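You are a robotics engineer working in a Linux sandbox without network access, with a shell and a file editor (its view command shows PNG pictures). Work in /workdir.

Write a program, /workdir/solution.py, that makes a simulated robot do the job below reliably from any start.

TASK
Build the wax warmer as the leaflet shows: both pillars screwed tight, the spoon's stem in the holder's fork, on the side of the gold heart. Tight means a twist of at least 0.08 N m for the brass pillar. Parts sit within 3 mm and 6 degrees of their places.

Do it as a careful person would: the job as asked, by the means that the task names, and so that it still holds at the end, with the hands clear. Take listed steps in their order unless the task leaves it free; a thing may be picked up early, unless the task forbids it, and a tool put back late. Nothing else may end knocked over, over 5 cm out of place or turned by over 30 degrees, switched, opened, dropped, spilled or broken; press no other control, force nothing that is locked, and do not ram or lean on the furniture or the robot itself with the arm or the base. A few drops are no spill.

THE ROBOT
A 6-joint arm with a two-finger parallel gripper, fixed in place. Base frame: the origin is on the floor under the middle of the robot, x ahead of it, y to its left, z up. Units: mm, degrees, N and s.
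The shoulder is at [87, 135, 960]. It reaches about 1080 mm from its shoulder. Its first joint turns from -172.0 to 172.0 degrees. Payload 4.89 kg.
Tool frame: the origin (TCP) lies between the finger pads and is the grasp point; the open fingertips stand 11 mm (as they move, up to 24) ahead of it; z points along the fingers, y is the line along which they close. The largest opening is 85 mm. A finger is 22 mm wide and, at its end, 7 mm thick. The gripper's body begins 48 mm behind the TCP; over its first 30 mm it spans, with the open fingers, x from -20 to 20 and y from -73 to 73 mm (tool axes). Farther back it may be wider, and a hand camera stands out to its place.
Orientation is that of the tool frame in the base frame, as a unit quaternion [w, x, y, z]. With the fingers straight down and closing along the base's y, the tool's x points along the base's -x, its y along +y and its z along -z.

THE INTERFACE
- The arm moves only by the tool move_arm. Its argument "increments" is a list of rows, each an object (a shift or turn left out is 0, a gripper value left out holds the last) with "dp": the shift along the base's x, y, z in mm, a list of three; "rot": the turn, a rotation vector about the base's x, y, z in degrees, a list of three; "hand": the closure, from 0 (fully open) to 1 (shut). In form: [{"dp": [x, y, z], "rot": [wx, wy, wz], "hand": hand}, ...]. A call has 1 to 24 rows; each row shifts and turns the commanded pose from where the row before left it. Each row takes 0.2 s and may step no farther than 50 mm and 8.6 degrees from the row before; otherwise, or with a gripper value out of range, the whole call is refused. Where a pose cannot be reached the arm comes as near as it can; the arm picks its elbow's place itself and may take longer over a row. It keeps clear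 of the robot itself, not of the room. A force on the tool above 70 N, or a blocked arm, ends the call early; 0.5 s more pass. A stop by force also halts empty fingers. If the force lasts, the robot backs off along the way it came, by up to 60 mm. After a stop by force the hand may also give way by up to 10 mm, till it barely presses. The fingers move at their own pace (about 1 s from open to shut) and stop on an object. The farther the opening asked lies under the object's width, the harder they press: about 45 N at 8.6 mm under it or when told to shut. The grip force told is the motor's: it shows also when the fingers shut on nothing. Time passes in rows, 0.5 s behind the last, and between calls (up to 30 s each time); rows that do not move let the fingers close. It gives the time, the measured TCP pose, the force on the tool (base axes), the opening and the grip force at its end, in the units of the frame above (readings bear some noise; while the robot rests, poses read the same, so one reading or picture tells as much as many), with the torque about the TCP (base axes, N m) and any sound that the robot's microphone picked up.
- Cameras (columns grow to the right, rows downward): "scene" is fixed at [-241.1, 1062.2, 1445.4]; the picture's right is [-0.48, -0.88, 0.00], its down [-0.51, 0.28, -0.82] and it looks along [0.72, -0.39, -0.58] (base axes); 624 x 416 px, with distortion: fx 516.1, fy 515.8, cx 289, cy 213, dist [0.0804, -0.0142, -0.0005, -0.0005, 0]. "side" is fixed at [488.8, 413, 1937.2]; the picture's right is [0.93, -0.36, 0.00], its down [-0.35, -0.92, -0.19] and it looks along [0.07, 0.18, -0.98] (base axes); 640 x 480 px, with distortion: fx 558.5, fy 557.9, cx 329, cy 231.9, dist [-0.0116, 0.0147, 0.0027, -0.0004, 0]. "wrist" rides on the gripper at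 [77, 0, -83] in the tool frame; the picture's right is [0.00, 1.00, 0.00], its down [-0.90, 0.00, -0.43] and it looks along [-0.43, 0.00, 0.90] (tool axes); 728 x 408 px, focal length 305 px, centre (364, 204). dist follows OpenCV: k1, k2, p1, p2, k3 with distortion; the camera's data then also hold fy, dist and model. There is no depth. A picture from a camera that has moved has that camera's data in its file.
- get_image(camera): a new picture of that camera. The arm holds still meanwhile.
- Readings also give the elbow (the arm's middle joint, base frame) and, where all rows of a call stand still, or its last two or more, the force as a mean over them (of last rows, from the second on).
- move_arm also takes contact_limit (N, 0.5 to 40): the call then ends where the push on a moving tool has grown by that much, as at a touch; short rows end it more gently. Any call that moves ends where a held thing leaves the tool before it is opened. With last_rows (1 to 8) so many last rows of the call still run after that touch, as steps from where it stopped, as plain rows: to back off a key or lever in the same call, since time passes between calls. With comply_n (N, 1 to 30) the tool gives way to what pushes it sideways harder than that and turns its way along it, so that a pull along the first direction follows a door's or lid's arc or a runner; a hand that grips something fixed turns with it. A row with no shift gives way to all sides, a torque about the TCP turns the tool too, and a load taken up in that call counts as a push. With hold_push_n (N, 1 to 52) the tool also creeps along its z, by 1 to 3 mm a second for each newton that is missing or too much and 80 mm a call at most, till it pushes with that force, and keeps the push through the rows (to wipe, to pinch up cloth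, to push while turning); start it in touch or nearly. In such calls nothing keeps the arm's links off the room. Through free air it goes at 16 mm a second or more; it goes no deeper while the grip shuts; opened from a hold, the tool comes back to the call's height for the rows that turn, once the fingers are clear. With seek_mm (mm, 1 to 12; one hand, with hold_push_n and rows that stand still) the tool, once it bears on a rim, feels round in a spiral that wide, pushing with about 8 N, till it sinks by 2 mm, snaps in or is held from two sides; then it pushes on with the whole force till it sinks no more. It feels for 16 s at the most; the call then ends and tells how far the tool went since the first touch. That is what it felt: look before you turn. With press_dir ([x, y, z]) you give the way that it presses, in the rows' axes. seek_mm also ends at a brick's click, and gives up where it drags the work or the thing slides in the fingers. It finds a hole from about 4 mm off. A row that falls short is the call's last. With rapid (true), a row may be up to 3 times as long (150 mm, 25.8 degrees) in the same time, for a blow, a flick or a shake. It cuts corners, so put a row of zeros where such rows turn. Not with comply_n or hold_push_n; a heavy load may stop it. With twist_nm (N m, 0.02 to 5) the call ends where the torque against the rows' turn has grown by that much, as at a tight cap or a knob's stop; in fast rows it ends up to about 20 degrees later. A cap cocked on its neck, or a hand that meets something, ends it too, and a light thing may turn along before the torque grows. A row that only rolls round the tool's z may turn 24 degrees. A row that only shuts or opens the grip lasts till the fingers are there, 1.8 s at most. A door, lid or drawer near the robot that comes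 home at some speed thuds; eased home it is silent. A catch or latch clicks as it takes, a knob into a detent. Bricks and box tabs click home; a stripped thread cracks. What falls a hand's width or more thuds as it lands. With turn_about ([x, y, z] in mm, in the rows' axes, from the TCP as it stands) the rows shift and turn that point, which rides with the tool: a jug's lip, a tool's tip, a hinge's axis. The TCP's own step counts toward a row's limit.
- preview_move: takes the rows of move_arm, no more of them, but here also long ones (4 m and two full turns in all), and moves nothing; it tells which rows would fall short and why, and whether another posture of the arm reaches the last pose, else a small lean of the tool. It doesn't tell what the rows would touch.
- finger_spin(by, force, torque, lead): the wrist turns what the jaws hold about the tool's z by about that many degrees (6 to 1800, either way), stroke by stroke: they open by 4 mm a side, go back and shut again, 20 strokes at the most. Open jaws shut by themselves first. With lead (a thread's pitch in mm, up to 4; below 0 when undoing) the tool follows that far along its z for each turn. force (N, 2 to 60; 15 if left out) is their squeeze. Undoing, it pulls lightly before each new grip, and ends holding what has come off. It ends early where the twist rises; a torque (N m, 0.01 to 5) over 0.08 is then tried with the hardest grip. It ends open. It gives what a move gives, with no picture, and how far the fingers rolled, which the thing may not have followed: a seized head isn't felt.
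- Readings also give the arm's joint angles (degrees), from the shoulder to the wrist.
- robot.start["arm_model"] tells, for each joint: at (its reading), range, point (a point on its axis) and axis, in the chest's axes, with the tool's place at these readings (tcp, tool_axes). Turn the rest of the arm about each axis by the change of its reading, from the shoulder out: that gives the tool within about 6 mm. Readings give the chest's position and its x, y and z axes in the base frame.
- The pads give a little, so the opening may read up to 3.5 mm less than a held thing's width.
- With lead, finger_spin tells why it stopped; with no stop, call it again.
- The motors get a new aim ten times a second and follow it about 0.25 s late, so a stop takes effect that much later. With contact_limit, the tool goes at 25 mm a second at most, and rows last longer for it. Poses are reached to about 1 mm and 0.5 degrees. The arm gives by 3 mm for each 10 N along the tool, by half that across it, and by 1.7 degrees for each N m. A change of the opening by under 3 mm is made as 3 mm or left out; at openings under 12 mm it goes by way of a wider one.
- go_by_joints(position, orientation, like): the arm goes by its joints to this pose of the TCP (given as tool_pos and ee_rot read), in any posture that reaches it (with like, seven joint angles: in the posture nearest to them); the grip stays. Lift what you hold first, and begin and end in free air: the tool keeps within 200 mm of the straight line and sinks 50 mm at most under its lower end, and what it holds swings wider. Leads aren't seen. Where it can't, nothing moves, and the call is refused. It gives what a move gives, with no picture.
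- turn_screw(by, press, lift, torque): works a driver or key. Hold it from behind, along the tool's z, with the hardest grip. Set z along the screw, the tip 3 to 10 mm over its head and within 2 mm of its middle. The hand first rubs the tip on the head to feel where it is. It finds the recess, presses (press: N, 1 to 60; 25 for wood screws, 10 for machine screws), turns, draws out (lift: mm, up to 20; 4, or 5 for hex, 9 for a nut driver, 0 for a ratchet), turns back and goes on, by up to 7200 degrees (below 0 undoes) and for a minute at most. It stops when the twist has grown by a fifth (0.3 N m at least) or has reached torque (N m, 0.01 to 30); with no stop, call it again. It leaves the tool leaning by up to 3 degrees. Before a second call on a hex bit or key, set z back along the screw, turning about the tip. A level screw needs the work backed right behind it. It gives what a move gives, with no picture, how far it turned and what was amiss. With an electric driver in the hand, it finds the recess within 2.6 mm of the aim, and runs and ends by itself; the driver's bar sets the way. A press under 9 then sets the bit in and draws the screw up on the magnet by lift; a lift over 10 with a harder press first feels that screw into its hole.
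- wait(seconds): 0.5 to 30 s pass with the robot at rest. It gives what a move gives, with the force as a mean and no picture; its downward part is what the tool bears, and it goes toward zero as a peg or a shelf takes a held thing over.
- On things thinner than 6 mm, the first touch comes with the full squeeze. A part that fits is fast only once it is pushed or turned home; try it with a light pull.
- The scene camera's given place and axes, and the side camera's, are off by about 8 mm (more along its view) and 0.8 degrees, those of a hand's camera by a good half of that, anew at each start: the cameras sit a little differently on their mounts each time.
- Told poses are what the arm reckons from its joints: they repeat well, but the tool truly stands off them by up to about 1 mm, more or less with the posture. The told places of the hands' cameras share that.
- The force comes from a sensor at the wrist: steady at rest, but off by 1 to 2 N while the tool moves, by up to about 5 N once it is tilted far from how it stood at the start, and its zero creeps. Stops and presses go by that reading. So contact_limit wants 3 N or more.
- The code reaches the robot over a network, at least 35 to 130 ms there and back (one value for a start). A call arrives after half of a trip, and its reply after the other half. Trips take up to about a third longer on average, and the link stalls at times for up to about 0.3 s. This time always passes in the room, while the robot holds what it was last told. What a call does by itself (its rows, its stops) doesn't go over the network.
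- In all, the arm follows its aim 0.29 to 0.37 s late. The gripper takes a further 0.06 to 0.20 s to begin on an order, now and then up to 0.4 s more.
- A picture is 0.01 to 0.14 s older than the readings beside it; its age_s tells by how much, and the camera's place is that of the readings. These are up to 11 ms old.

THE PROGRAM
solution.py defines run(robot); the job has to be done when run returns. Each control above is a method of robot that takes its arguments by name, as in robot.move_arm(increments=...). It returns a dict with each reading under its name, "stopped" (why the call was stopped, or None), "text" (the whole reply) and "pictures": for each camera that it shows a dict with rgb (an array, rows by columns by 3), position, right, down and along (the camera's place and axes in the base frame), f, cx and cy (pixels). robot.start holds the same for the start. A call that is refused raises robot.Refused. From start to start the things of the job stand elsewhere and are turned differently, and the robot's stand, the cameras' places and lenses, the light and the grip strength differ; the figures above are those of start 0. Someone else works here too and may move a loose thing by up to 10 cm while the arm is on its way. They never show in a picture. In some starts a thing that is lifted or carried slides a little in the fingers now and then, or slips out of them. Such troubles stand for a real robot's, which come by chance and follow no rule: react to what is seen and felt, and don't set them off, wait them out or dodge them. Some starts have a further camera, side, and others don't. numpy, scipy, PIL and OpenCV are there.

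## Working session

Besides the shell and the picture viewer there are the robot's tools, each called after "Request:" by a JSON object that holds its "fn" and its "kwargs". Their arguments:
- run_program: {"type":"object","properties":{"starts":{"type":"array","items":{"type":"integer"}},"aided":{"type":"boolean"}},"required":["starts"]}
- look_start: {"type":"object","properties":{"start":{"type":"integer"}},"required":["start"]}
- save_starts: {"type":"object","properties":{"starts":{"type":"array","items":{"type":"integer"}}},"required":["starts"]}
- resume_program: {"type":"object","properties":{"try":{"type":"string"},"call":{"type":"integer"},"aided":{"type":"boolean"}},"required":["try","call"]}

Start 0 reads:
time: 0.0
tool_pos: [559.6, 35.6, 1029.8]
ee_rot: [0.001, 0.0, 1.0, 0.0]
force: [0.0, 0.0, 0.0]
wrist_torque: [0.0, 0.0, 0.0]
opening: 85.2
finger_force: 0.0
joint angles: [-11.5, 0.9, 0.0, 105.9, 106.9, 90.0, -11.5]
elbow: [68.0, 6.1, 1384.9]
chest position: [-0.2, 0.0, 960.0]
chest axes: [[1.0, 0.0, 0.0], [0.0, 1.0, 0.0], [0.0, 0.0, 1.0]]
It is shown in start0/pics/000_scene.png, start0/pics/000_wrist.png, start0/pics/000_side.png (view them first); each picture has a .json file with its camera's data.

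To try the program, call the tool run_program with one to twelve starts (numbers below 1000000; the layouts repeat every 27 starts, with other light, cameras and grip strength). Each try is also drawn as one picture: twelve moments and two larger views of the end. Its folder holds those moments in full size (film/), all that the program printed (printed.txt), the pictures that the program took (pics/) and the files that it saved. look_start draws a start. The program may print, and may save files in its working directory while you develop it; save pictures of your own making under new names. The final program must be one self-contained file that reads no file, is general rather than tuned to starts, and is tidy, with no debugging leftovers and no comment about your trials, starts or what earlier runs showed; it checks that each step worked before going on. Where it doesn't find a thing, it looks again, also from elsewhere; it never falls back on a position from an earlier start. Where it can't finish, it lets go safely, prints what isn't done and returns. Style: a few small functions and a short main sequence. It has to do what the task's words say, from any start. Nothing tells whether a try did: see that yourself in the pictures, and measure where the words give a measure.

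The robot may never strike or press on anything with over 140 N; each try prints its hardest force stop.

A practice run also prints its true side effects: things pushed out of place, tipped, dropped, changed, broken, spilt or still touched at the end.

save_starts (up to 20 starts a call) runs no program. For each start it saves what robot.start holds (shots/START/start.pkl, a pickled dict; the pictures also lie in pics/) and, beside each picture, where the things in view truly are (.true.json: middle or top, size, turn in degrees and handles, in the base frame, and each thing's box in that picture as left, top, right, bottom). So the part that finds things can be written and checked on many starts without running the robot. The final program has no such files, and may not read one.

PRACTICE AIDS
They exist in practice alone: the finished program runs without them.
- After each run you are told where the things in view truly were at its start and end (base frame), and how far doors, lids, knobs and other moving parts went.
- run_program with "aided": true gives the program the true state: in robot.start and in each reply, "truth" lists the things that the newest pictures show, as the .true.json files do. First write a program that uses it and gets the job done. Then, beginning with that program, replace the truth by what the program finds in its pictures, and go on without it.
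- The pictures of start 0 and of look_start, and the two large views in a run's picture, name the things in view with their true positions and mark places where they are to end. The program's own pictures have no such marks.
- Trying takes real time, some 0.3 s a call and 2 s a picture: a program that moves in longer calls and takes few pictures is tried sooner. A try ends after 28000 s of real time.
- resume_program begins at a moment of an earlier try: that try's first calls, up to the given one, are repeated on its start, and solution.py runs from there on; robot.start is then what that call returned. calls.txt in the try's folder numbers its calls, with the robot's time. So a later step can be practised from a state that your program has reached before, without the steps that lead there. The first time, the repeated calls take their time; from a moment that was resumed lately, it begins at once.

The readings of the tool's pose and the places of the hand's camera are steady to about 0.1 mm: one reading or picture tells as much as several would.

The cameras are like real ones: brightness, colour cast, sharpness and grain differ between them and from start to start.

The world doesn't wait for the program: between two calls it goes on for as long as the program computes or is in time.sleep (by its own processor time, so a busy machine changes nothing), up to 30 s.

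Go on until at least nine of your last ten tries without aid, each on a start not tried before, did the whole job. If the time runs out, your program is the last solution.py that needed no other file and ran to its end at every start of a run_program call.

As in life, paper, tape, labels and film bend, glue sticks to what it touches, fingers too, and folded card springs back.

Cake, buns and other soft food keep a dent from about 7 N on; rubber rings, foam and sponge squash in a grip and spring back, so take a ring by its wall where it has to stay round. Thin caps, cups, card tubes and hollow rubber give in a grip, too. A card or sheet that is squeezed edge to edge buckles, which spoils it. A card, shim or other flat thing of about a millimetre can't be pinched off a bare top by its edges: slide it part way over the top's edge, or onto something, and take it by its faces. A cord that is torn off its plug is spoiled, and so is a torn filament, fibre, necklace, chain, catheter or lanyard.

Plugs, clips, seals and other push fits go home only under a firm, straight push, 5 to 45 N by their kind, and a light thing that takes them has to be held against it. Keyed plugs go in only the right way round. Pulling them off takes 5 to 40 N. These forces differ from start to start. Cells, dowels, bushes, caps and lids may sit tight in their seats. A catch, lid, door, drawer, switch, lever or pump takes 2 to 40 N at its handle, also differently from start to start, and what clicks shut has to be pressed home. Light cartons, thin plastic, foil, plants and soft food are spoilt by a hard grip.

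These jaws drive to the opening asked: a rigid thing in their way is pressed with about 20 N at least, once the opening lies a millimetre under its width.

```bash
cd /workdir; ls -laR . | head -50; cat start0/pics/*.json
```

```text
.:
total 16
drwxr-xr-x  4 agent agent 4096 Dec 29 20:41 .
drwxr-xr-x 22 root  root  4096 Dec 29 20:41 ..
drwxr-xr-x  2 agent agent 4096 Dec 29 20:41 pics
drwxr-xr-x  3 agent agent 4096 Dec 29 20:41 start0

./pics:
total 8
drwxr-xr-x 2 agent agent 4096 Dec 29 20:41 .
drwxr-xr-x 4 agent agent 4096 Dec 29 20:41 ..

./start0:
total 12
drwxr-xr-x 3 agent agent 4096 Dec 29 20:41 .
drwxr-xr-x 4 agent agent 4096 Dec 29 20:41 ..
drwxr-xr-x 2 agent agent 4096 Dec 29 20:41 pics

./start0/pics:
total 1468
drwxr-xr-x 2 agent agent   4096 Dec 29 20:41 .
drwxr-xr-x 3 agent agent   4096 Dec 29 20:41 ..
-rw-r--r-- 1 agent agent    278 Jan  1  1970 000_scene.json
-rw-r--r-- 1 agent agent 402984 Jan  1  1970 000_scene.png
-rw-r--r-- 1 agent agent    274 Jan  1  1970 000_side.json
-rw-r--r-- 1 agent agent 550547 Jan  1  1970 000_side.png
-rw-r--r-- 1 agent agent    192 Jan  1  1970 000_wrist.json
-rw-r--r-- 1 agent agent 520708 Jan  1  1970 000_wrist.png
{"position": [-241.1, 1062.2, 1445.4], "right": [-0.4822, -0.8761, 0.0], "down": [-0.5054, 0.2782, -0.8168], "along": [0.7156, -0.3939, -0.5769], "f": 516.1, "cx": 289.0, "cy": 213.0, "fy": 515.8, "dist": [0.0804, -0.0142, -0.0005, -0.0005, 0], "model": "radial", "age_s": 0.02}{"position": [488.8, 413.0, 1937.2], "right": [0.9347, -0.3554, 0.0], "down": [-0.3486, -0.9168, -0.1947], "along": [0.0692, 0.182, -0.9809], "f": 558.5, "cx": 329.0, "cy": 231.9, "fy": 557.9, "dist": [-0.0116, 0.0147, 0.0027, -0.0004, 0], "model": "radial", "age_s": 0.032}{"position": [483.0, 35.4, 1113.6], "right": [-0.0006, 1.0, 0.0003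], "down": [0.9021, 0.0004, 0.4314], "along": [0.4314, 0.0006, -0.9021], "f": 304.9, "cx": 364.0, "cy": 204.0, "age_s": 0.022}
```

View /workdir/start0/pics/000_scene.png

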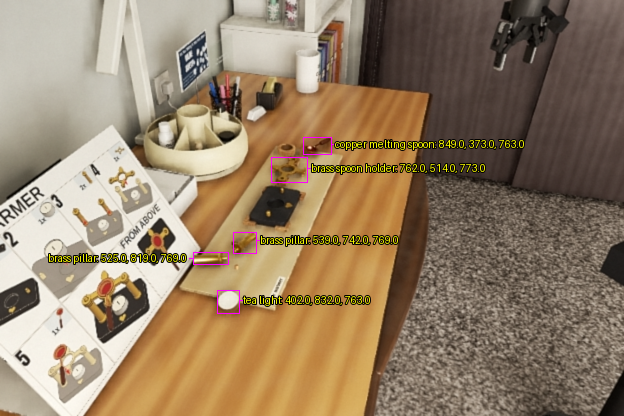

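View /workdir/start0/pics/000_wrist.png

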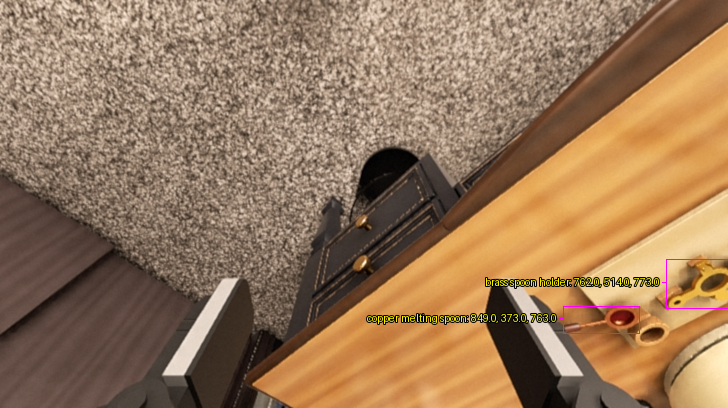

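View /workdir/start0/pics/000_side.png

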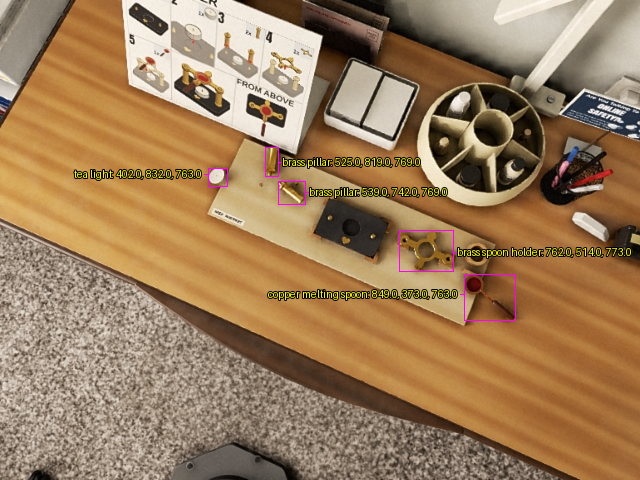

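Request:
{"fn": "save_starts", "kwargs": {"starts": [0,1,2,3,4,5,6,7,8,9,10,11,12,13,14,15,16,17,18,19]}}

```text
shots/0: start.pkl, pics/000_scene.true.json, pics/000_wrist.true.json, pics/000_side.true.json
shots/1: start.pkl, pics/000_scene.true.json, pics/000_wrist.true.json, pics/000_side.true.json
shots/2: start.pkl, pics/000_scene.true.json, pics/000_wrist.true.json, pics/000_side.true.json
shots/3: start.pkl, pics/000_scene.true.json, pics/000_wrist.true.json, pics/000_side.true.json
shots/4: start.pkl, pics/000_scene.true.json, pics/000_wrist.true.json, pics/000_side.true.json
shots/5: start.pkl, pics/000_scene.true.json, pics/000_wrist.true.json, pics/000_side.true.json
shots/6: start.pkl, pics/000_scene.true.json, pics/000_wrist.true.json, pics/000_side.true.json
shots/7: start.pkl, pics/000_scene.true.json, pics/000_wrist.true.json, pics/000_side.true.json
shots/8: start.pkl, pics/000_scene.true.json, pics/000_wrist.true.json, pics/000_side.true.json
shots/9: start.pkl, pics/000_scene.true.json, pics/000_wrist.true.json, pics/000_side.true.json
shots/10: start.pkl, pics/000_scene.true.json, pics/000_wrist.true.json, pics/000_side.true.json
shots/11: start.pkl, pics/000_scene.true.json, pics/000_wrist.true.json, pics/000_side.true.json
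shots/12: start.pkl, pics/000_scene.true.json, pics/000_wrist.true.json, pics/000_side.true.json
shots/13: start.pkl, pics/000_scene.true.json, pics/000_wrist.true.json, pics/000_side.true.json
shots/14: start.pkl, pics/000_scene.true.json, pics/000_wrist.true.json, pics/000_side.true.json
shots/15: start.pkl, pics/000_scene.true.json, pics/000_wrist.true.json, pics/000_side.true.json
shots/16: start.pkl, pics/000_scene.true.json, pics/000_wrist.true.json, pics/000_side.true.json
shots/17: start.pkl, pics/000_scene.true.json, pics/000_wrist.true.json, pics/000_side.true.json
shots/18: start.pkl, pics/000_scene.true.json, pics/000_wrist.true.json, pics/000_side.true.json
shots/19: start.pkl, pics/000_scene.true.json, pics/000_wrist.true.json, pics/000_side.true.json
```

```bash
cd /workdir; nproc; free -g; python3 -c "
import sys,numpy,scipy,cv2,PIL;print(sys.version,numpy.__version__,scipy.__version__,cv2.__version__,PIL.__version__)"; pip list 2>/dev/null | head -60
```

```text
2
               total        used        free      shared  buff/cache   available
Mem:               3           0           3           0           0           3
Swap:              0           0           0
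3.13.15 (main, Aug  5 2026, 12:25:43) [GCC 15.3.0] 2.3.5 1.16.1 4.12.0 12.3.0
```

Request:
{"fn": "save_starts", "kwargs": {"starts": [20,21,22,23,24,25,26,27,28,29,30,31,32,33,34,35,36,37,38,39]}}

```text
shots/20: start.pkl, pics/000_scene.true.json, pics/000_wrist.true.json, pics/000_side.true.json
shots/21: start.pkl, pics/000_scene.true.json, pics/000_wrist.true.json, pics/000_side.true.json
shots/22: start.pkl, pics/000_scene.true.json, pics/000_wrist.true.json, pics/000_side.true.json
shots/23: start.pkl, pics/000_scene.true.json, pics/000_wrist.true.json, pics/000_side.true.json
shots/24: start.pkl, pics/000_scene.true.json, pics/000_wrist.true.json, pics/000_side.true.json
shots/25: start.pkl, pics/000_scene.true.json, pics/000_wrist.true.json, pics/000_side.true.json
shots/26: start.pkl, pics/000_scene.true.json, pics/000_wrist.true.json, pics/000_side.true.json
shots/27: start.pkl, pics/000_scene.true.json, pics/000_wrist.true.json, pics/000_side.true.json
shots/28: start.pkl, pics/000_scene.true.json, pics/000_wrist.true.json, pics/000_side.true.json
shots/29: start.pkl, pics/000_scene.true.json, pics/000_wrist.true.json, pics/000_side.true.json
shots/30: start.pkl, pics/000_scene.true.json, pics/000_wrist.true.json, pics/000_side.true.json
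shots/31: start.pkl, pics/000_scene.true.json, pics/000_wrist.true.json, pics/000_side.true.json
shots/32: start.pkl, pics/000_scene.true.json, pics/000_wrist.true.json, pics/000_side.true.json
shots/33: start.pkl, pics/000_scene.true.json, pics/000_wrist.true.json, pics/000_side.true.json
shots/34: start.pkl, pics/000_scene.true.json, pics/000_wrist.true.json, pics/000_side.true.json
shots/35: start.pkl, pics/000_scene.true.json, pics/000_wrist.true.json, pics/000_side.true.json
shots/36: start.pkl, pics/000_scene.true.json, pics/000_wrist.true.json, pics/000_side.true.json
shots/37: start.pkl, pics/000_scene.true.json, pics/000_wrist.true.json, pics/000_side.true.json
shots/38: start.pkl, pics/000_scene.true.json, pics/000_wrist.true.json, pics/000_side.true.json
shots/39: start.pkl, pics/000_scene.true.json, pics/000_wrist.true.json, pics/000_side.true.json
```

```bash
cd /workdir; cat shots/0/pics/000_side.true.json; echo; python3 -c "
import pickle
s=pickle.load(open('shots/0/start.pkl','rb'))
for k,v in s.items():
    if k=='pictures':
        for c,p in v.items(): print(c,{a:(b.shape if a=='rgb' else b) for a,b in p.items()})
    else: print(k,repr(v))
"; ls shots/0/pics
```

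```text
{"time_s": 0.0, "things": [{"name": "tea light", "centre": [402.0, 832.0, 763.0], "size": [38.0, 38.0, 16.0], "yaw": 124.0, "tilt": 18, "foot_top_z": [749.0, 777.0], "box": [208, 168, 227, 186]}, {"name": "brass spoon holder", "centre": [762.0, 514.0, 773.0], "size": [123.0, 89.0, 12.0], "yaw": -45.0, "tilt": 0, "foot_top_z": [767.0, 779.0], "box": [399, 230, 453, 271]}, {"name": "copper melting spoon", "centre": [849.0, 373.0, 763.0], "size": [42.0, 130.0, 20.0], "yaw": 28.0, "tilt": 12, "foot_top_z": [740.0, 786.0], "box": [464, 274, 515, 320]}, {"name": "brass pillar", "centre": [539.0, 742.0, 769.0], "size": [23.0, 23.0, 65.0], "yaw": 19.0, "tilt": 87, "foot_top_z": [753.0, 785.0], "box": [278, 181, 305, 204]}, {"name": "brass pillar", "centre": [525.0, 819.0, 769.0], "size": [23.0, 23.0, 65.0], "yaw": -19.0, "tilt": 86, "foot_top_z": [752.0, 786.0], "box": [265, 147, 278, 176]}]}
stopped None
text 'time: 0.0\ntool_pos: [559.6, 35.6, 1029.8]\nee_rot: [0.001, 0.0, 1.0, 0.0]\nforce: [0.0, 0.0, 0.0]\nwrist_torque: [0.0, 0.0, 0.0]\nopening: 85.2\nfinger_force: 0.0\njoint angles: [-11.5, 0.9, 0.0, 105.9, 106.9, 90.0, -11.5]\nelbow: [68.0, 6.1, 1384.9]\nchest position: [-0.2, 0.0, 960.0]\nchest axes: [[1.0, 0.0, 0.0], [0.0, 1.0, 0.0], [0.0, 0.0, 1.0]]'
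time 0.0
tool_pos [559.6, 35.6, 1029.8]
ee_rot [0.001, 0.0, 1.0, 0.0]
force [0.0, 0.0, 0.0]
wrist_torque [0.0, 0.0, 0.0]
opening 85.2
finger_force 0.0
joint angles [-11.5, 0.9, 0.0, 105.9, 106.9, 90.0, -11.5]
elbow [68.0, 6.1, 1384.9]
chest position [-0.2, 0.0, 960.0]
chest axes [[1.0, 0.0, 0.0], [0.0, 1.0, 0.0], [0.0, 0.0, 1.0]]
scene {'position': array([-241.1, 1062.2, 1445.4]), 'right': array([-0.4822, -0.8761,  0.    ]), 'down': array([-0.5054,  0.2782, -0.8168]), 'along': array([ 0.7156, -0.3939, -0.5769]), 'f': 516.1, 'cx': 289.0, 'cy': 213.0, 'fy': 515.8, 'dist': array([ 0.0804, -0.0142, -0.0005, -0.0005,  0.    ]), 'model': 'radial', 'age_s': 0.02, 'rgb': (416, 624, 3)}
wrist {'position': array([ 483. ,   35.4, 1113.6]), 'right': array([-6.e-04,  1.e+00,  3.e-04]), 'down': array([9.021e-01, 4.000e-04, 4.314e-01]), 'along': array([ 4.314e-01,  6.000e-04, -9.021e-01]), 'f': 304.9, 'cx': 364.0, 'cy': 204.0, 'age_s': 0.022, 'rgb': (408, 728, 3)}
side {'position': array([ 488.8,  413. , 1937.2]), 'right': array([ 0.9347, -0.3554,  0.    ]), 'down': array([-0.3486, -0.9168, -0.1947]), 'along': array([ 0.0692,  0.182 , -0.9809]), 'f': 558.5, 'cx': 329.0, 'cy': 231.9, 'fy': 557.9, 'dist': array([-0.0116,  0.0147,  0.0027, -0.0004,  0.    ]), 'model': 'radial', 'age_s': 0.032, 'rgb': (480, 640, 3)}
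arm_model {'at': [-11.46, 0.92, 0.0, 105.88, 106.9, 89.95, -11.46], 'range': [[-170.0, 170.0], [-95.0, 112.0], [0.0, 0.0], [2.0, 164.0], [-66.0, 273.0], [-170.0, 170.0], [-175.0, 175.0]], 'point': [[60.0, 0.0, 0.0], [87.4, 135.2, 0.0], [87.4, 135.2, 0.0], [68.1, 5.5, 424.9], [435.9, -69.0, 311.7], [461.1, 55.4, 311.7], [559.3, 35.6, 211.9]], 'axis': [[0.0, 0.0, 1.0], [0.1987, 0.9801, 0.0], [0.0, 0.0, 0.0], [0.1987, 0.9801, 0.0], [-0.1987, -0.9801, 0.0], [-0.9801, 0.1987, -0.0018], [0.002, 0.0004, -1.0]], 'slides': [False, False, False, False, False, False, False], 'tcp': [559.6, 35.7, 69.8], 'tool_axes': [[-1.0, 0.0001, -0.002], [0.0, 1.0, 0.0004], [0.002, 0.0004, -1.0]]}
000_scene.json
000_scene.png
000_scene.true.json
000_side.json
000_side.png
000_side.true.json
000_wrist.json
000_wrist.png
000_wrist.true.json
```

```bash
cd /workdir; mkdir -p v; cat > mont.py <<'E'
import sys,cv2,numpy as np
def mont(ims,cols,out,scale=1.0,labels=None):
    ims=[cv2.resize(i,None,fx=scale,fy=scale,interpolation=cv2.INTER_CUBIC if scale>1 else cv2.INTER_AREA) for i in ims]
    h=max(i.shape[0] for i in ims);w=max(i.shape[1] for i in ims)
    rows=(len(ims)+cols-1)//cols
    M=np.zeros((rows*h,cols*w,3),np.uint8)
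    for k,i in enumerate(ims):
        r,c=divmod(k,cols); M[r*h:r*h+i.shape[0],c*w:c*w+i.shape[1]]=i
        if labels: cv2.putText(M,str(labels[k]),(c*w+4,r*h+18),0,0.6,(0,255,0),2)
    cv2.imwrite(out,M)
E
python3 -c "
from mont import *
for a in range(3):
    r=range(a*9,a*9+9)
    mont([cv2.imread(f'shots/{i}/pics/000_scene.png') for i in r],3,f'v/scene{a}.png',1,list(r))
import json,pickle
for i in range(40):
    s=pickle.load(open(f'shots/{i}/start.pkl','rb'))
    T={}
    for c in s['pictures']:
        for t in json.load(open(f'shots/{i}/pics/000_{c}.true.json'))['things']:
            T[(t['name'],tuple(t['centre']))]=t
    print(i,list(s['pictures']),s['tool_pos'],s['chest position'],s['pictures']['scene']['position'])
    if i<27:
      for t in sorted(T.values(),key=lambda t:t['name']): print('    ',t['name'],t['centre'],t['size'],t['yaw'],t['tilt'])
"
```

```text
0 ['scene', 'wrist', 'side'] [559.6, 35.6, 1029.8] [-0.2, 0.0, 960.0] [-241.1 1062.2 1445.4]
     brass pillar [539.0, 742.0, 769.0] [23.0, 23.0, 65.0] 19.0 87
     brass pillar [525.0, 819.0, 769.0] [23.0, 23.0, 65.0] -19.0 86
     brass spoon holder [762.0, 514.0, 773.0] [123.0, 89.0, 12.0] -45.0 0
     copper melting spoon [849.0, 373.0, 763.0] [42.0, 130.0, 20.0] 28.0 12
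     tea light [402.0, 832.0, 763.0] [38.0, 38.0, 16.0] 124.0 18
1 ['scene', 'wrist', 'side'] [562.2, -11.1, 1035.0] [0.2, -0.2, 960.0] [-348.9  658.9 1431.9]
     brass pillar [617.0, 614.0, 769.0] [23.0, 23.0, 65.0] 110.0 87
     brass pillar [574.0, 552.0, 768.0] [23.0, 23.0, 65.0] -146.0 83
     brass spoon holder [833.0, 444.0, 773.0] [123.0, 89.0, 12.0] -45.0 0
     copper melting spoon [940.0, 314.0, 763.0] [42.0, 130.0, 20.0] 56.0 13
     tea light [659.0, 471.0, 767.0] [38.0, 38.0, 16.0] 174.0 0
2 ['scene', 'wrist', 'side'] [396.4, 337.9, 1076.3] [-0.0, -0.1, 960.0] [-292.6  827.5 1523.7]
     brass pillar [356.0, 725.0, 769.0] [23.0, 23.0, 65.0] 157.0 87
     brass pillar [474.0, 690.0, 769.0] [23.0, 23.0, 65.0] -147.0 87
     brass spoon holder [691.0, 514.0, 773.0] [123.0, 89.0, 12.0] -45.0 0
     copper melting spoon [759.0, 436.0, 773.0] [42.0, 130.0, 20.0] -45.0 0
     iron warmer base [562.0, 619.0, 772.0] [140.0, 85.0, 26.0] -45.0 0
     tea light [554.0, 757.0, 767.0] [38.0, 38.0, 16.0] 128.0 0
3 ['scene', 'wrist', 'side'] [76.7, 553.2, 1091.6] [-0.0, 0.0, 960.1] [ 560.7 -104.5 1632.1]
     brass pillar [350.0, 663.0, 769.0] [23.0, 23.0, 65.0] -30.0 87
     brass pillar [407.0, 669.0, 769.0] [23.0, 23.0, 65.0] 77.0 87
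     brass spoon holder [656.0, 479.0, 773.0] [123.0, 89.0, 12.0] -45.0 0
     copper melting spoon [791.0, 369.0, 757.0] [42.0, 130.0, 20.0] 117.0 4
     tea light [425.0, 722.0, 767.0] [38.0, 38.0, 16.0] -135.0 0
4 ['scene', 'wrist', 'side'] [493.2, 327.2, 1071.9] [-0.1, -0.0, 960.0] [-538.1  783.7 1742.5]
     brass pillar [570.0, 687.0, 766.0] [23.0, 23.0, 65.0] 17.0 77
     brass pillar [325.0, 608.0, 760.0] [23.0, 23.0, 65.0] -136.0 87
     brass spoon holder [691.0, 444.0, 773.0] [123.0, 89.0, 12.0] -45.0 0
     copper melting spoon [759.0, 366.0, 773.0] [42.0, 130.0, 20.0] -45.0 0
     iron warmer base [562.0, 548.0, 772.0] [140.0, 85.0, 26.0] -45.0 0
     tea light [345.0, 694.0, 767.0] [38.0, 38.0, 16.0] 131.0 0
     wax warmer board [562.0, 548.0, 762.0] [600.0, 190.0, 25.0] -45.0 0
5 ['scene', 'wrist', 'side'] [530.6, 249.8, 1016.9] [-0.1, -0.2, 959.8] [-377.1  472.2 1400.7]
     brass pillar [563.0, 352.0, 760.0] [23.0, 23.0, 65.0] 61.0 86
     brass pillar [485.0, 593.0, 769.0] [23.0, 23.0, 65.0] 179.0 87
     brass spoon holder [742.0, 429.0, 773.0] [123.0, 89.0, 12.0] 74.0 0
     copper melting spoon [801.0, 278.0, 762.0] [42.0, 130.0, 20.0] 107.0 9Traceback (most recent call last):
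  File "<string>", line 15, in <module>
    for t in sorted(T.values(),key=lambda t:t['name']): print('    ',t['name'],t['centre'],t['size'],t['yaw'],t['tilt'])
                                                                                           ~^^^^^^^^
KeyError: 'size'
```

View /workdir/v/scene0.png

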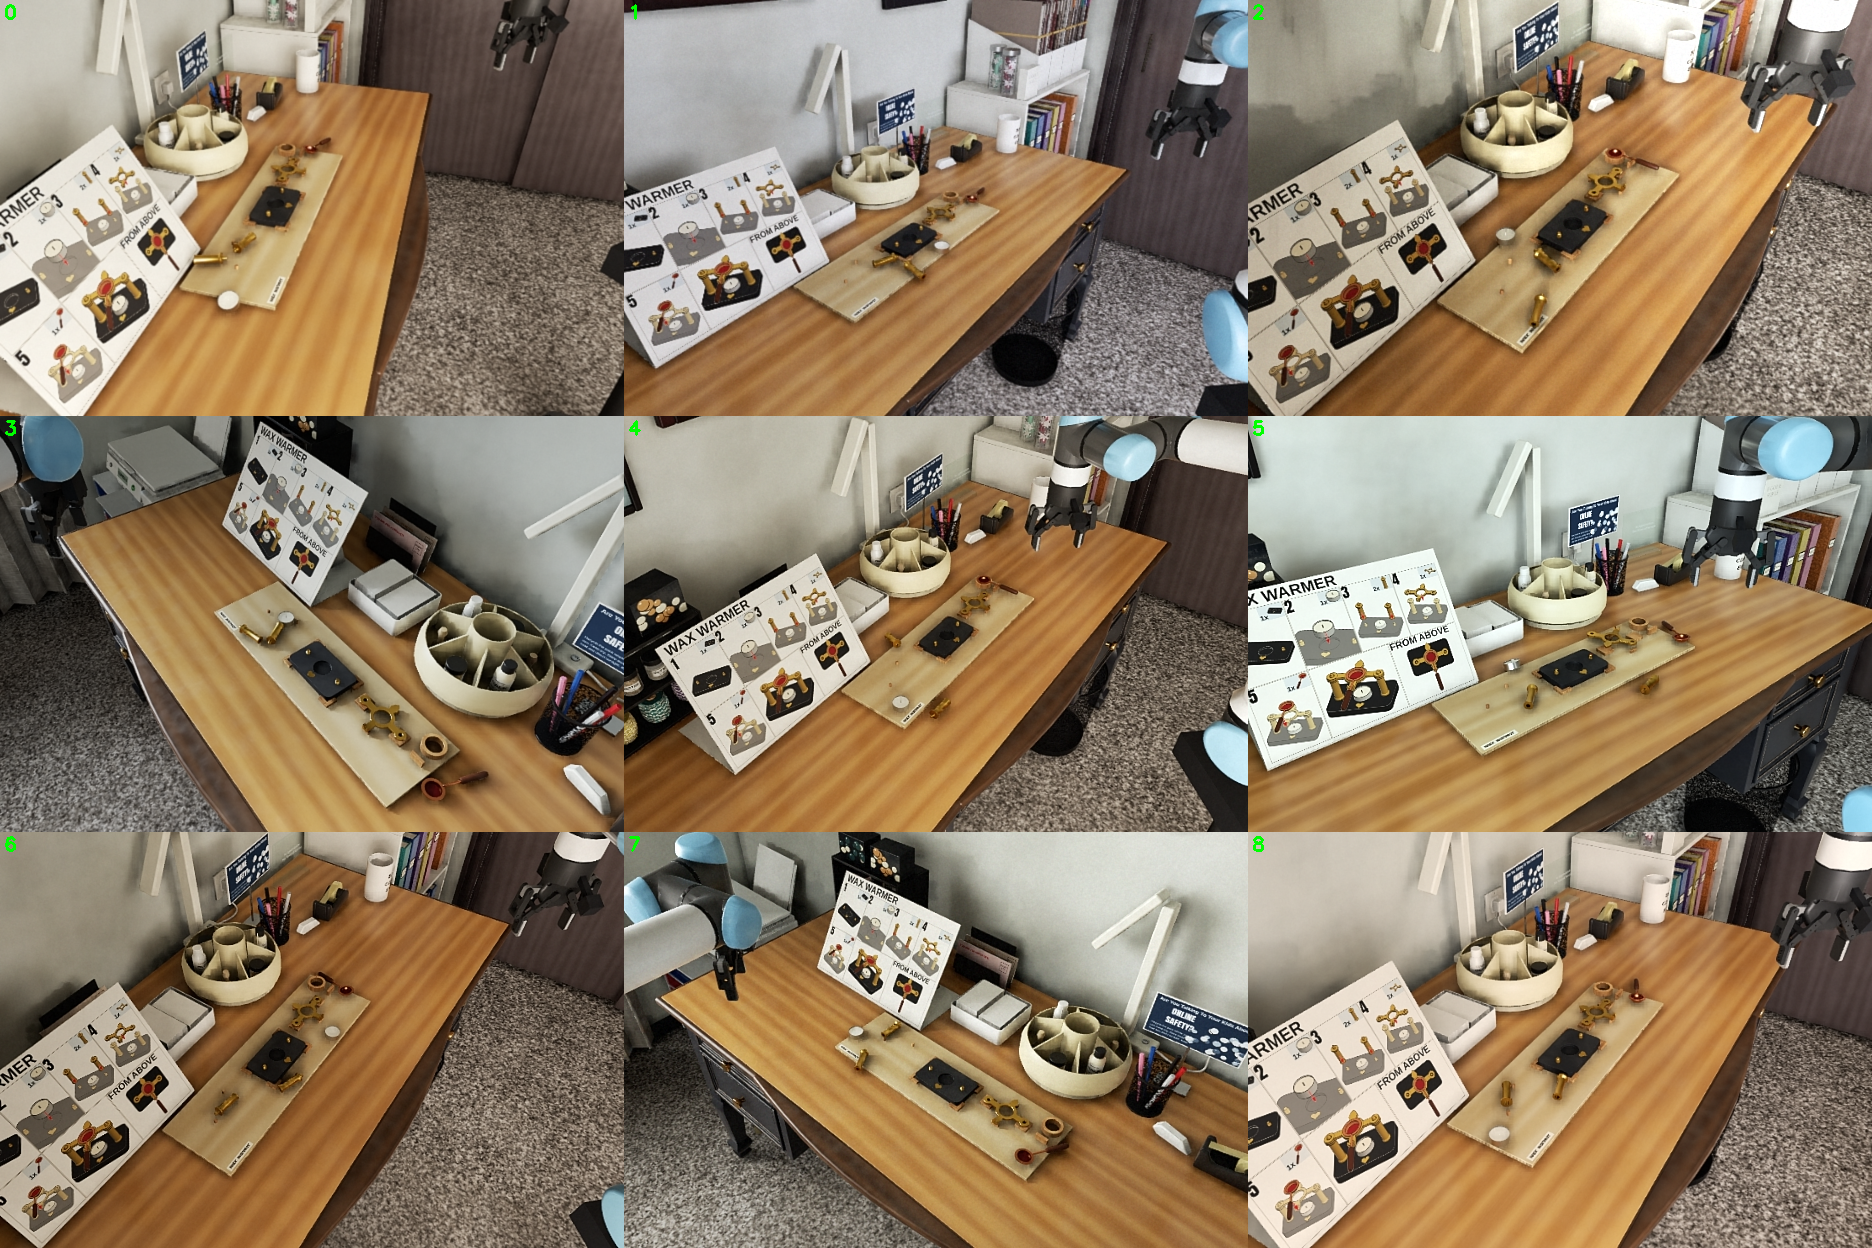

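```bash
cd /workdir; python3 -c "
import json,pickle
for i in range(40):
    s=pickle.load(open(f'shots/{i}/start.pkl','rb'))
    T={}
    for c in s['pictures']:
        for t in json.load(open(f'shots/{i}/pics/000_{c}.true.json'))['things']:
            T[(t['name'],tuple(t.get('centre',[0])))]=t
    print(i,list(s['pictures']),s['tool_pos'],s['ee_rot'],s['chest position'],s['pictures']['scene']['position'])
    if i<29:
      for t in sorted(T.values(),key=lambda t:t['name']): 
        if 'size' in t: print('    ',t['name'][:16],[int(x) for x in t['centre']],t['yaw'],t['tilt'], {k:v for k,v in t.items() if k not in ('name','centre','size','yaw','tilt','foot_top_z','box')} or '')
        else: print('    ',t)
"
```

```text
0 ['scene', 'wrist', 'side'] [559.6, 35.6, 1029.8] [0.001, 0.0, 1.0, 0.0] [-0.2, 0.0, 960.0] [-241.1 1062.2 1445.4]
     brass pillar [539, 742, 769] 19.0 87 
     brass pillar [525, 819, 769] -19.0 86 
     brass spoon hold [762, 514, 773] -45.0 0 
     copper melting s [849, 373, 763] 28.0 12 
     tea light [402, 832, 763] 124.0 18 
1 ['scene', 'wrist', 'side'] [562.2, -11.1, 1035.0] [0.0, 0.0, 1.0, 0.0] [0.2, -0.2, 960.0] [-348.9  658.9 1431.9]
     brass pillar [617, 614, 769] 110.0 87 
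     brass pillar [574, 552, 768] -146.0 83 
     brass spoon hold [833, 444, 773] -45.0 0 
     copper melting s [940, 314, 763] 56.0 13 
     tea light [659, 471, 767] 174.0 0 
2 ['scene', 'wrist', 'side'] [396.4, 337.9, 1076.3] [0.0, 0.0, 1.0, 0.0] [-0.0, -0.1, 960.0] [-292.6  827.5 1523.7]
     brass pillar [356, 725, 769] 157.0 87 
     brass pillar [474, 690, 769] -147.0 87 
     brass spoon hold [691, 514, 773] -45.0 0 
     copper melting s [759, 436, 773] -45.0 0 
     iron warmer base [562, 619, 772] -45.0 0 
     tea light [554, 757, 767] 128.0 0 
3 ['scene', 'wrist', 'side'] [76.7, 553.2, 1091.6] [-0.001, 0.0, 1.0, 0.0] [-0.0, 0.0, 960.1] [ 560.7 -104.5 1632.1]
     brass pillar [350, 663, 769] -30.0 87 
     brass pillar [407, 669, 769] 77.0 87 
     brass spoon hold [656, 479, 773] -45.0 0 
     copper melting s [791, 369, 757] 117.0 4 
     tea light [425, 722, 767] -135.0 0 
4 ['scene', 'wrist', 'side'] [493.2, 327.2, 1071.9] [-0.001, -0.001, 1.0, 0.0] [-0.1, -0.0, 960.0] [-538.1  783.7 1742.5]
     brass pillar [570, 687, 766] 17.0 77 
     brass pillar [325, 608, 760] -136.0 87 
     brass spoon hold [691, 444, 773] -45.0 0 
     copper melting s [759, 366, 773] -45.0 0 
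     iron warmer base [562, 548, 772] -45.0 0 
     tea light [345, 694, 767] 131.0 0 
     wax warmer board [562, 548, 762] -45.0 0 
5 ['scene', 'wrist', 'side'] [530.6, 249.8, 1016.9] [0.0, -0.001, 1.0, 0.0] [-0.1, -0.2, 959.8] [-377.1  472.2 1400.7]
     brass pillar [563, 352, 760] 61.0 86 
     brass pillar [485, 593, 769] 179.0 87 
     brass spoon hold [742, 429, 773] 74.0 0 
     copper melting s [801, 278, 762] 107.0 9 
     {'name': 'desk middle drawer', 'centre': [546.0, 458.0, 641.0], 'handles': [[398.0, 310.0, 660.0]], 'moves': 'slides', 'axis': [-0.71, -0.71, 0.0], 'now': 0.0, 'shut_open': [0.0, 330.0]}
     iron warmer base [598, 513, 772] -45.0 0 
     tea light [604, 652, 764] 16.0 23 
     wax warmer board [598, 513, 762] -45.0 0 
6 ['scene', 'wrist', 'side'] [585.7, 106.0, 1104.0] [0.0, 0.0, 1.0, 0.0] [-0.1, 0.0, 959.9] [-111.6  733.9 1704.9]
     brass pillar [517, 755, 769] 29.0 87 
     brass pillar [550, 600, 769] 36.0 87 
     brass spoon hold [762, 515, 773] -45.0 0 
     copper melting s [855, 418, 762] 117.0 9 
     tea light [679, 470, 767] 84.0 0 
7 ['scene', 'wrist', 'side'] [258.9, 560.8, 1078.1] [0.0, 0.0, 1.0, 0.0] [0.1, -0.2, 959.9] [ 577.9 -412.7 1810.8]
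     brass pillar [576, 744, 769] -57.0 87 
     brass pillar [496, 633, 768] -179.0 83 
     brass spoon hold [833, 444, 773] -45.0 0 
     copper melting s [893, 331, 764] 107.0 7 
     tea light [480, 733, 767] -170.0 0 
8 ['scene', 'wrist', 'side'] [411.3, 293.2, 1072.9] [0.0, -0.001, 1.0, 0.0] [-0.2, 0.1, 959.9] [-284.1  889.8 1519.2]
     brass pillar [531, 666, 769] 75.0 87 
     brass pillar [529, 776, 769] 69.0 87 
     brass spoon hold [762, 515, 773] -45.0 0 
     copper melting s [840, 387, 762] 70.0 9 
     tea light [425, 808, 767] 172.0 0 
9 ['scene', 'wrist', 'side'] [505.7, 135.9, 1103.5] [0.0, 0.0, 1.0, 0.0] [0.1, 0.2, 960.0] [-621.3  621.7 1727.1]
     brass pillar [477, 511, 768] -151.0 83 
     brass pillar [419, 585, 769] -14.0 87 
     brass spoon hold [632, 384, 768] 24.0 7 
     copper melting s [801, 338, 757] 133.0 4 
     tea light [355, 773, 765] 92.0 27 
10 ['scene', 'wrist', 'side'] [586.4, 185.4, 1018.4] [0.001, 0.001, 1.0, 0.001] [-0.0, 0.0, 959.9] [-189.1 1023.  1598.3]
     brass pillar [370, 677, 760] 62.0 86 
     brass pillar [402, 953, 767] 88.0 74 
     brass spoon hold [691, 585, 773] -45.0 0 
     copper melting s [752, 455, 761] -81.0 1 
     tea light [355, 822, 767] -137.0 0 
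11 ['scene', 'wrist', 'side'] [545.3, 128.9, 1035.8] [0.0, -0.001, 1.0, 0.0] [0.0, -0.2, 960.3] [-251.4  862.2 1585.7]
     brass pillar [422, 734, 769] 47.0 87 
     brass pillar [310, 641, 760] -128.0 86 
     brass spoon hold [649, 475, 771] 101.0 8 
     copper melting s [752, 404, 767] -54.0 25 
     tea light [483, 569, 767] 15.0 0 
12 ['scene', 'wrist', 'side'] [68.8, 556.2, 1102.8] [0.0, 0.0, 1.0, 0.0] [-0.0, -0.0, 959.9] [-327.3  925.8 1505.4]
     brass pillar [529, 727, 760] 27.0 86 
     brass pillar [341, 778, 769] 12.0 87 
     brass spoon hold [545, 435, 771] -163.0 7 
     copper melting s [674, 355, 762] 93.0 9 
     tea light [281, 797, 767] 149.0 0 
13 ['scene', 'wrist', 'side'] [215.7, 434.7, 1000.4] [0.0, 0.0, 1.0, 0.0] [0.0, -0.0, 959.9] [-304.   884.7 1544.2]
     brass pillar [423, 859, 769] 130.0 87 
     brass pillar [476, 584, 760] 67.0 87 
     brass spoon hold [710, 521, 773] -91.0 0 
     copper melting s [853, 448, 760] 176.0 1 
     tea light [559, 569, 767] -129.0 0 
14 ['scene', 'wrist', 'side'] [74.7, 472.9, 1052.4] [0.0, 0.0, 1.0, 0.0] [-0.0, 0.2, 960.1] [ 382.6 -545.4 1644.7]
     brass pillar [378, 788, 769] -115.0 87 
     brass pillar [518, 810, 769] -15.0 87 
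     brass spoon hold [691, 585, 773] -45.0 0 
     copper melting s [764, 454, 761] -88.0 1 
     tea light [488, 767, 767] 140.0 0 
15 ['scene', 'wrist', 'side'] [192.2, 504.5, 1077.4] [0.0, 0.0, 1.0, 0.0] [0.1, 0.1, 960.1] [4.6740e+02 1.3000e+00 1.6906e+03]
     brass pillar [515, 525, 766] 176.0 101 
     brass pillar [370, 879, 769] 88.0 87 
     brass spoon hold [656, 550, 773] -45.0 0 
     copper melting s [784, 456, 760] -83.0 1 
     tea light [289, 829, 767] -45.0 0 
16 ['scene', 'wrist', 'side'] [545.6, 125.7, 1013.5] [0.001, 0.0, 1.0, 0.0] [-0.1, 0.1, 960.0] [-509.  1148.6 1760.4]
     brass pillar [375, 829, 769] -6.0 87 
     brass pillar [427, 632, 760] -142.0 86 
     brass spoon hold [667, 524, 771] 98.0 7 
     copper melting s [791, 446, 757] -70.0 4 
     tea light [611, 789, 764] 50.0 21 
17 ['scene', 'wrist', 'side'] [487.2, 131.3, 1106.0] [0.0, -0.001, 1.0, 0.004] [-0.0, 0.1, 960.0] [-1062.1   790.9  1848.1]
     brass pillar [327, 686, 769] 166.0 87 
     brass pillar [419, 660, 769] 164.0 87 
     brass spoon hold [681, 473, 773] 128.0 0 
     copper melting s [802, 343, 757] 29.0 4 
     tea light [461, 528, 767] 2.0 0 
18 ['scene', 'wrist', 'side'] [200.8, 406.9, 1087.6] [0.0, 0.0, 1.0, 0.0] [-0.1, -0.1, 960.0] [ 542.8 -442.7 1805.8]
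     brass pillar [492, 718, 769] 29.0 87 
     brass pillar [501, 659, 769] -50.0 86 
     brass spoon hold [721, 464, 771] 43.0 7 
     copper melting s [897, 439, 759] 124.0 44 
     tea light [607, 518, 767] -110.0 0 
19 ['scene', 'wrist', 'side'] [39.3, 616.3, 1088.7] [0.0, 0.0, 1.0, 0.0] [-0.1, -0.0, 960.0] [ 455.5 -293.7 1427.1]
     brass pillar [452, 716, 769] -127.0 87 
     brass pillar [488, 675, 769] -177.0 87 
     brass spoon hold [727, 479, 773] -45.0 0 
     copper melting s [888, 388, 757] 132.0 4 
     tea light [470, 583, 767] -87.0 0 
20 ['scene', 'wrist', 'side'] [397.1, 475.9, 1106.7] [0.0, 0.0, 1.0, -0.001] [-0.0, -0.1, 960.0] [ 630.3  -57.  1665. ]
     brass pillar [479, 754, 769] -12.0 87 
     brass pillar [638, 728, 760] -99.0 86 
     brass spoon hold [663, 418, 765] -46.0 0 
     copper melting s [838, 340, 763] 36.0 13 
     iron warmer base [597, 583, 772] -45.0 0 
     tea light [386, 696, 767] 112.0 0 
     wax warmer board [597, 583, 762] -45.0 0 
21 ['scene', 'wrist', 'side'] [124.1, 506.0, 1075.9] [0.0, 0.0, 1.0, 0.0] [-0.0, 0.1, 959.9] [ 521.3 -124.2 1650.1]
     brass pillar [540, 429, 766] -84.0 77 
     brass pillar [605, 646, 766] 97.0 76 
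     brass spoon hold [698, 388, 771] -45.0 8 
     copper melting s [818, 316, 763] 103.0 10 
     tea light [782, 451, 767] -77.0 0 
22 ['scene', 'wrist', 'side'] [243.0, 549.9, 1062.7] [0.0, 0.0, 1.0, 0.0] [-0.0, 0.1, 959.8] [ 701.  -236.9 1571.4]
     brass pillar [447, 668, 769] -29.0 87 
     brass pillar [651, 582, 769] -31.0 87 
     brass spoon hold [762, 373, 773] -45.0 0 
     copper melting s [829, 229, 761] -125.0 1 
     tea light [470, 569, 767] 146.0 0 
23 ['scene', 'wrist', 'side'] [376.7, 464.7, 1106.2] [0.0, -0.001, 1.0, 0.0] [-0.0, -0.1, 960.0] [ 610.8 -352.6 1809.7]
     brass pillar [484, 603, 760] -115.0 86 
     brass pillar [561, 758, 769] 179.0 87 
     brass spoon hold [708, 528, 773] 179.0 0 
     copper melting s [804, 397, 762] 85.0 9 
     iron warmer base [598, 654, 772] -45.0 0 
     tea light [648, 750, 764] -116.0 23 
24 ['scene', 'wrist', 'side'] [524.3, 199.2, 1082.1] [0.0, 0.0, 1.0, 0.0] [0.1, -0.1, 960.0] [-233.9  669.  1623. ]
     brass pillar [391, 825, 769] 67.0 86 
     brass pillar [562, 478, 760] 72.0 86 
     brass spoon hold [727, 550, 773] -45.0 0 
     copper melting s [707, 422, 764] 22.0 7 
     tea light [687, 680, 767] 40.0 0 
25 ['scene', 'wrist', 'side'] [556.2, 306.5, 1051.9] [0.001, 0.0, 1.0, 0.0] [0.1, 0.1, 960.1] [-179.4  525.4 1647.9]
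     brass pillar [524, 396, 769] 148.0 87 
     brass pillar [372, 616, 769] -146.0 87 
     brass spoon hold [709, 319, 773] -131.0 0 
     copper melting s [806, 213, 759] 135.0 35 
     glitter jar [864, 447, 806] -45.0 0 
     ink dauber [841, 532, 809] -45.0 0 
     iron warmer base [598, 442, 772] -45.0 0 
     tea light [453, 488, 767] -49.0 0 
     wax warmer board [598, 442, 762] -45.0 0 
26 ['scene', 'wrist', 'side'] [54.7, 501.8, 1054.5] [0.0, -0.001, 1.0, -0.001] [-0.0, 0.0, 960.2] [-400.3  871.6 1444.9]
     brass pillar [538, 717, 766] 43.0 77 
     brass pillar [372, 807, 769] -106.0 87 
     brass spoon hold [668, 455, 773] -72.0 0 
     copper melting s [809, 375, 757] 112.0 4 
     tea light [305, 747, 767] 80.0 0 
27 ['scene', 'wrist', 'side'] [365.5, 283.4, 1106.6] [0.0, 0.0, 1.0, 0.0] [-0.0, 0.1, 960.2] [ 529.2 -225.5 2035.9]
     brass pillar [539, 742, 769] 19.0 87 
     brass pillar [525, 819, 769] -19.0 86 
     brass spoon hold [762, 514, 773] -45.0 0 
     copper melting s [849, 373, 763] 28.0 12 
     tea light [402, 832, 763] 124.0 18 
28 ['scene', 'wrist', 'side'] [597.9, -105.2, 1105.8] [0.0, -0.001, 1.0, 0.0] [0.3, -0.0, 960.1] [-365.3  597.1 1468.3]
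     brass pillar [616, 614, 769] 110.0 87 
     brass pillar [573, 552, 768] -146.0 83 
     brass spoon hold [832, 444, 773] -45.0 0 
     copper melting s [940, 315, 763] 56.0 13 
     tea light [659, 471, 767] 174.0 0 
29 ['scene', 'wrist', 'side'] [624.7, 107.3, 1099.9] [0.001, 0.0, 1.0, 0.0] [-0.1, -0.1, 960.2] [-152.2  797.1 1694.9]
30 ['scene', 'wrist', 'side'] [571.9, 272.5, 1003.4] [0.0, 0.0, 1.0, 0.0] [0.0, 0.1, 960.0] [-748.3  672.8 1588.7]
31 ['scene', 'wrist', 'side'] [286.9, 476.2, 1034.6] [0.001, 0.0, 1.0, 0.0] [0.0, 0.0, 959.8] [ 447.6 -165.9 1469.8]
32 ['scene', 'wrist', 'side'] [520.6, 207.9, 1011.9] [0.0, 0.0, 1.0, 0.0] [-0.1, 0.0, 960.1] [-123.5  746.  1655.8]
33 ['scene', 'wrist', 'side'] [414.7, 202.0, 1097.8] [0.001, 0.0, 1.0, 0.0] [0.1, -0.1, 960.1] [-345.1  620.2 1521.7]
34 ['scene', 'wrist', 'side'] [358.5, 252.5, 1024.1] [-0.001, -0.001, 1.0, 0.0] [0.1, 0.0, 959.9] [-217.2  948.7 1416.1]
35 ['scene', 'wrist', 'side'] [177.9, 593.5, 1091.5] [0.0, 0.0, 1.0, 0.0] [-0.1, -0.1, 959.9] [ 820.8 -817.1 1876.5]
36 ['scene', 'wrist', 'side'] [309.7, 540.8, 1064.0] [0.0, -0.001, 1.0, 0.0] [0.1, 0.0, 960.0] [-242.8  535.1 1630.2]
37 ['scene', 'wrist', 'side'] [-1.7, 580.3, 1003.7] [0.0, 0.0, 1.0, 0.0] [0.1, 0.1, 959.9] [ 417.5 -199.4 1492.4]
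38 ['scene', 'wrist', 'side'] [119.0, 487.0, 1025.3] [0.0, 0.0, 1.0, 0.0] [0.1, 0.1, 960.0] [ 495.7 -204.2 1470. ]
39 ['scene', 'wrist', 'side'] [294.0, 425.6, 1023.5] [0.0, -0.002, 1.0, 0.001] [0.2, 0.0, 959.9] [-204.4  649.8 1699. ]
```

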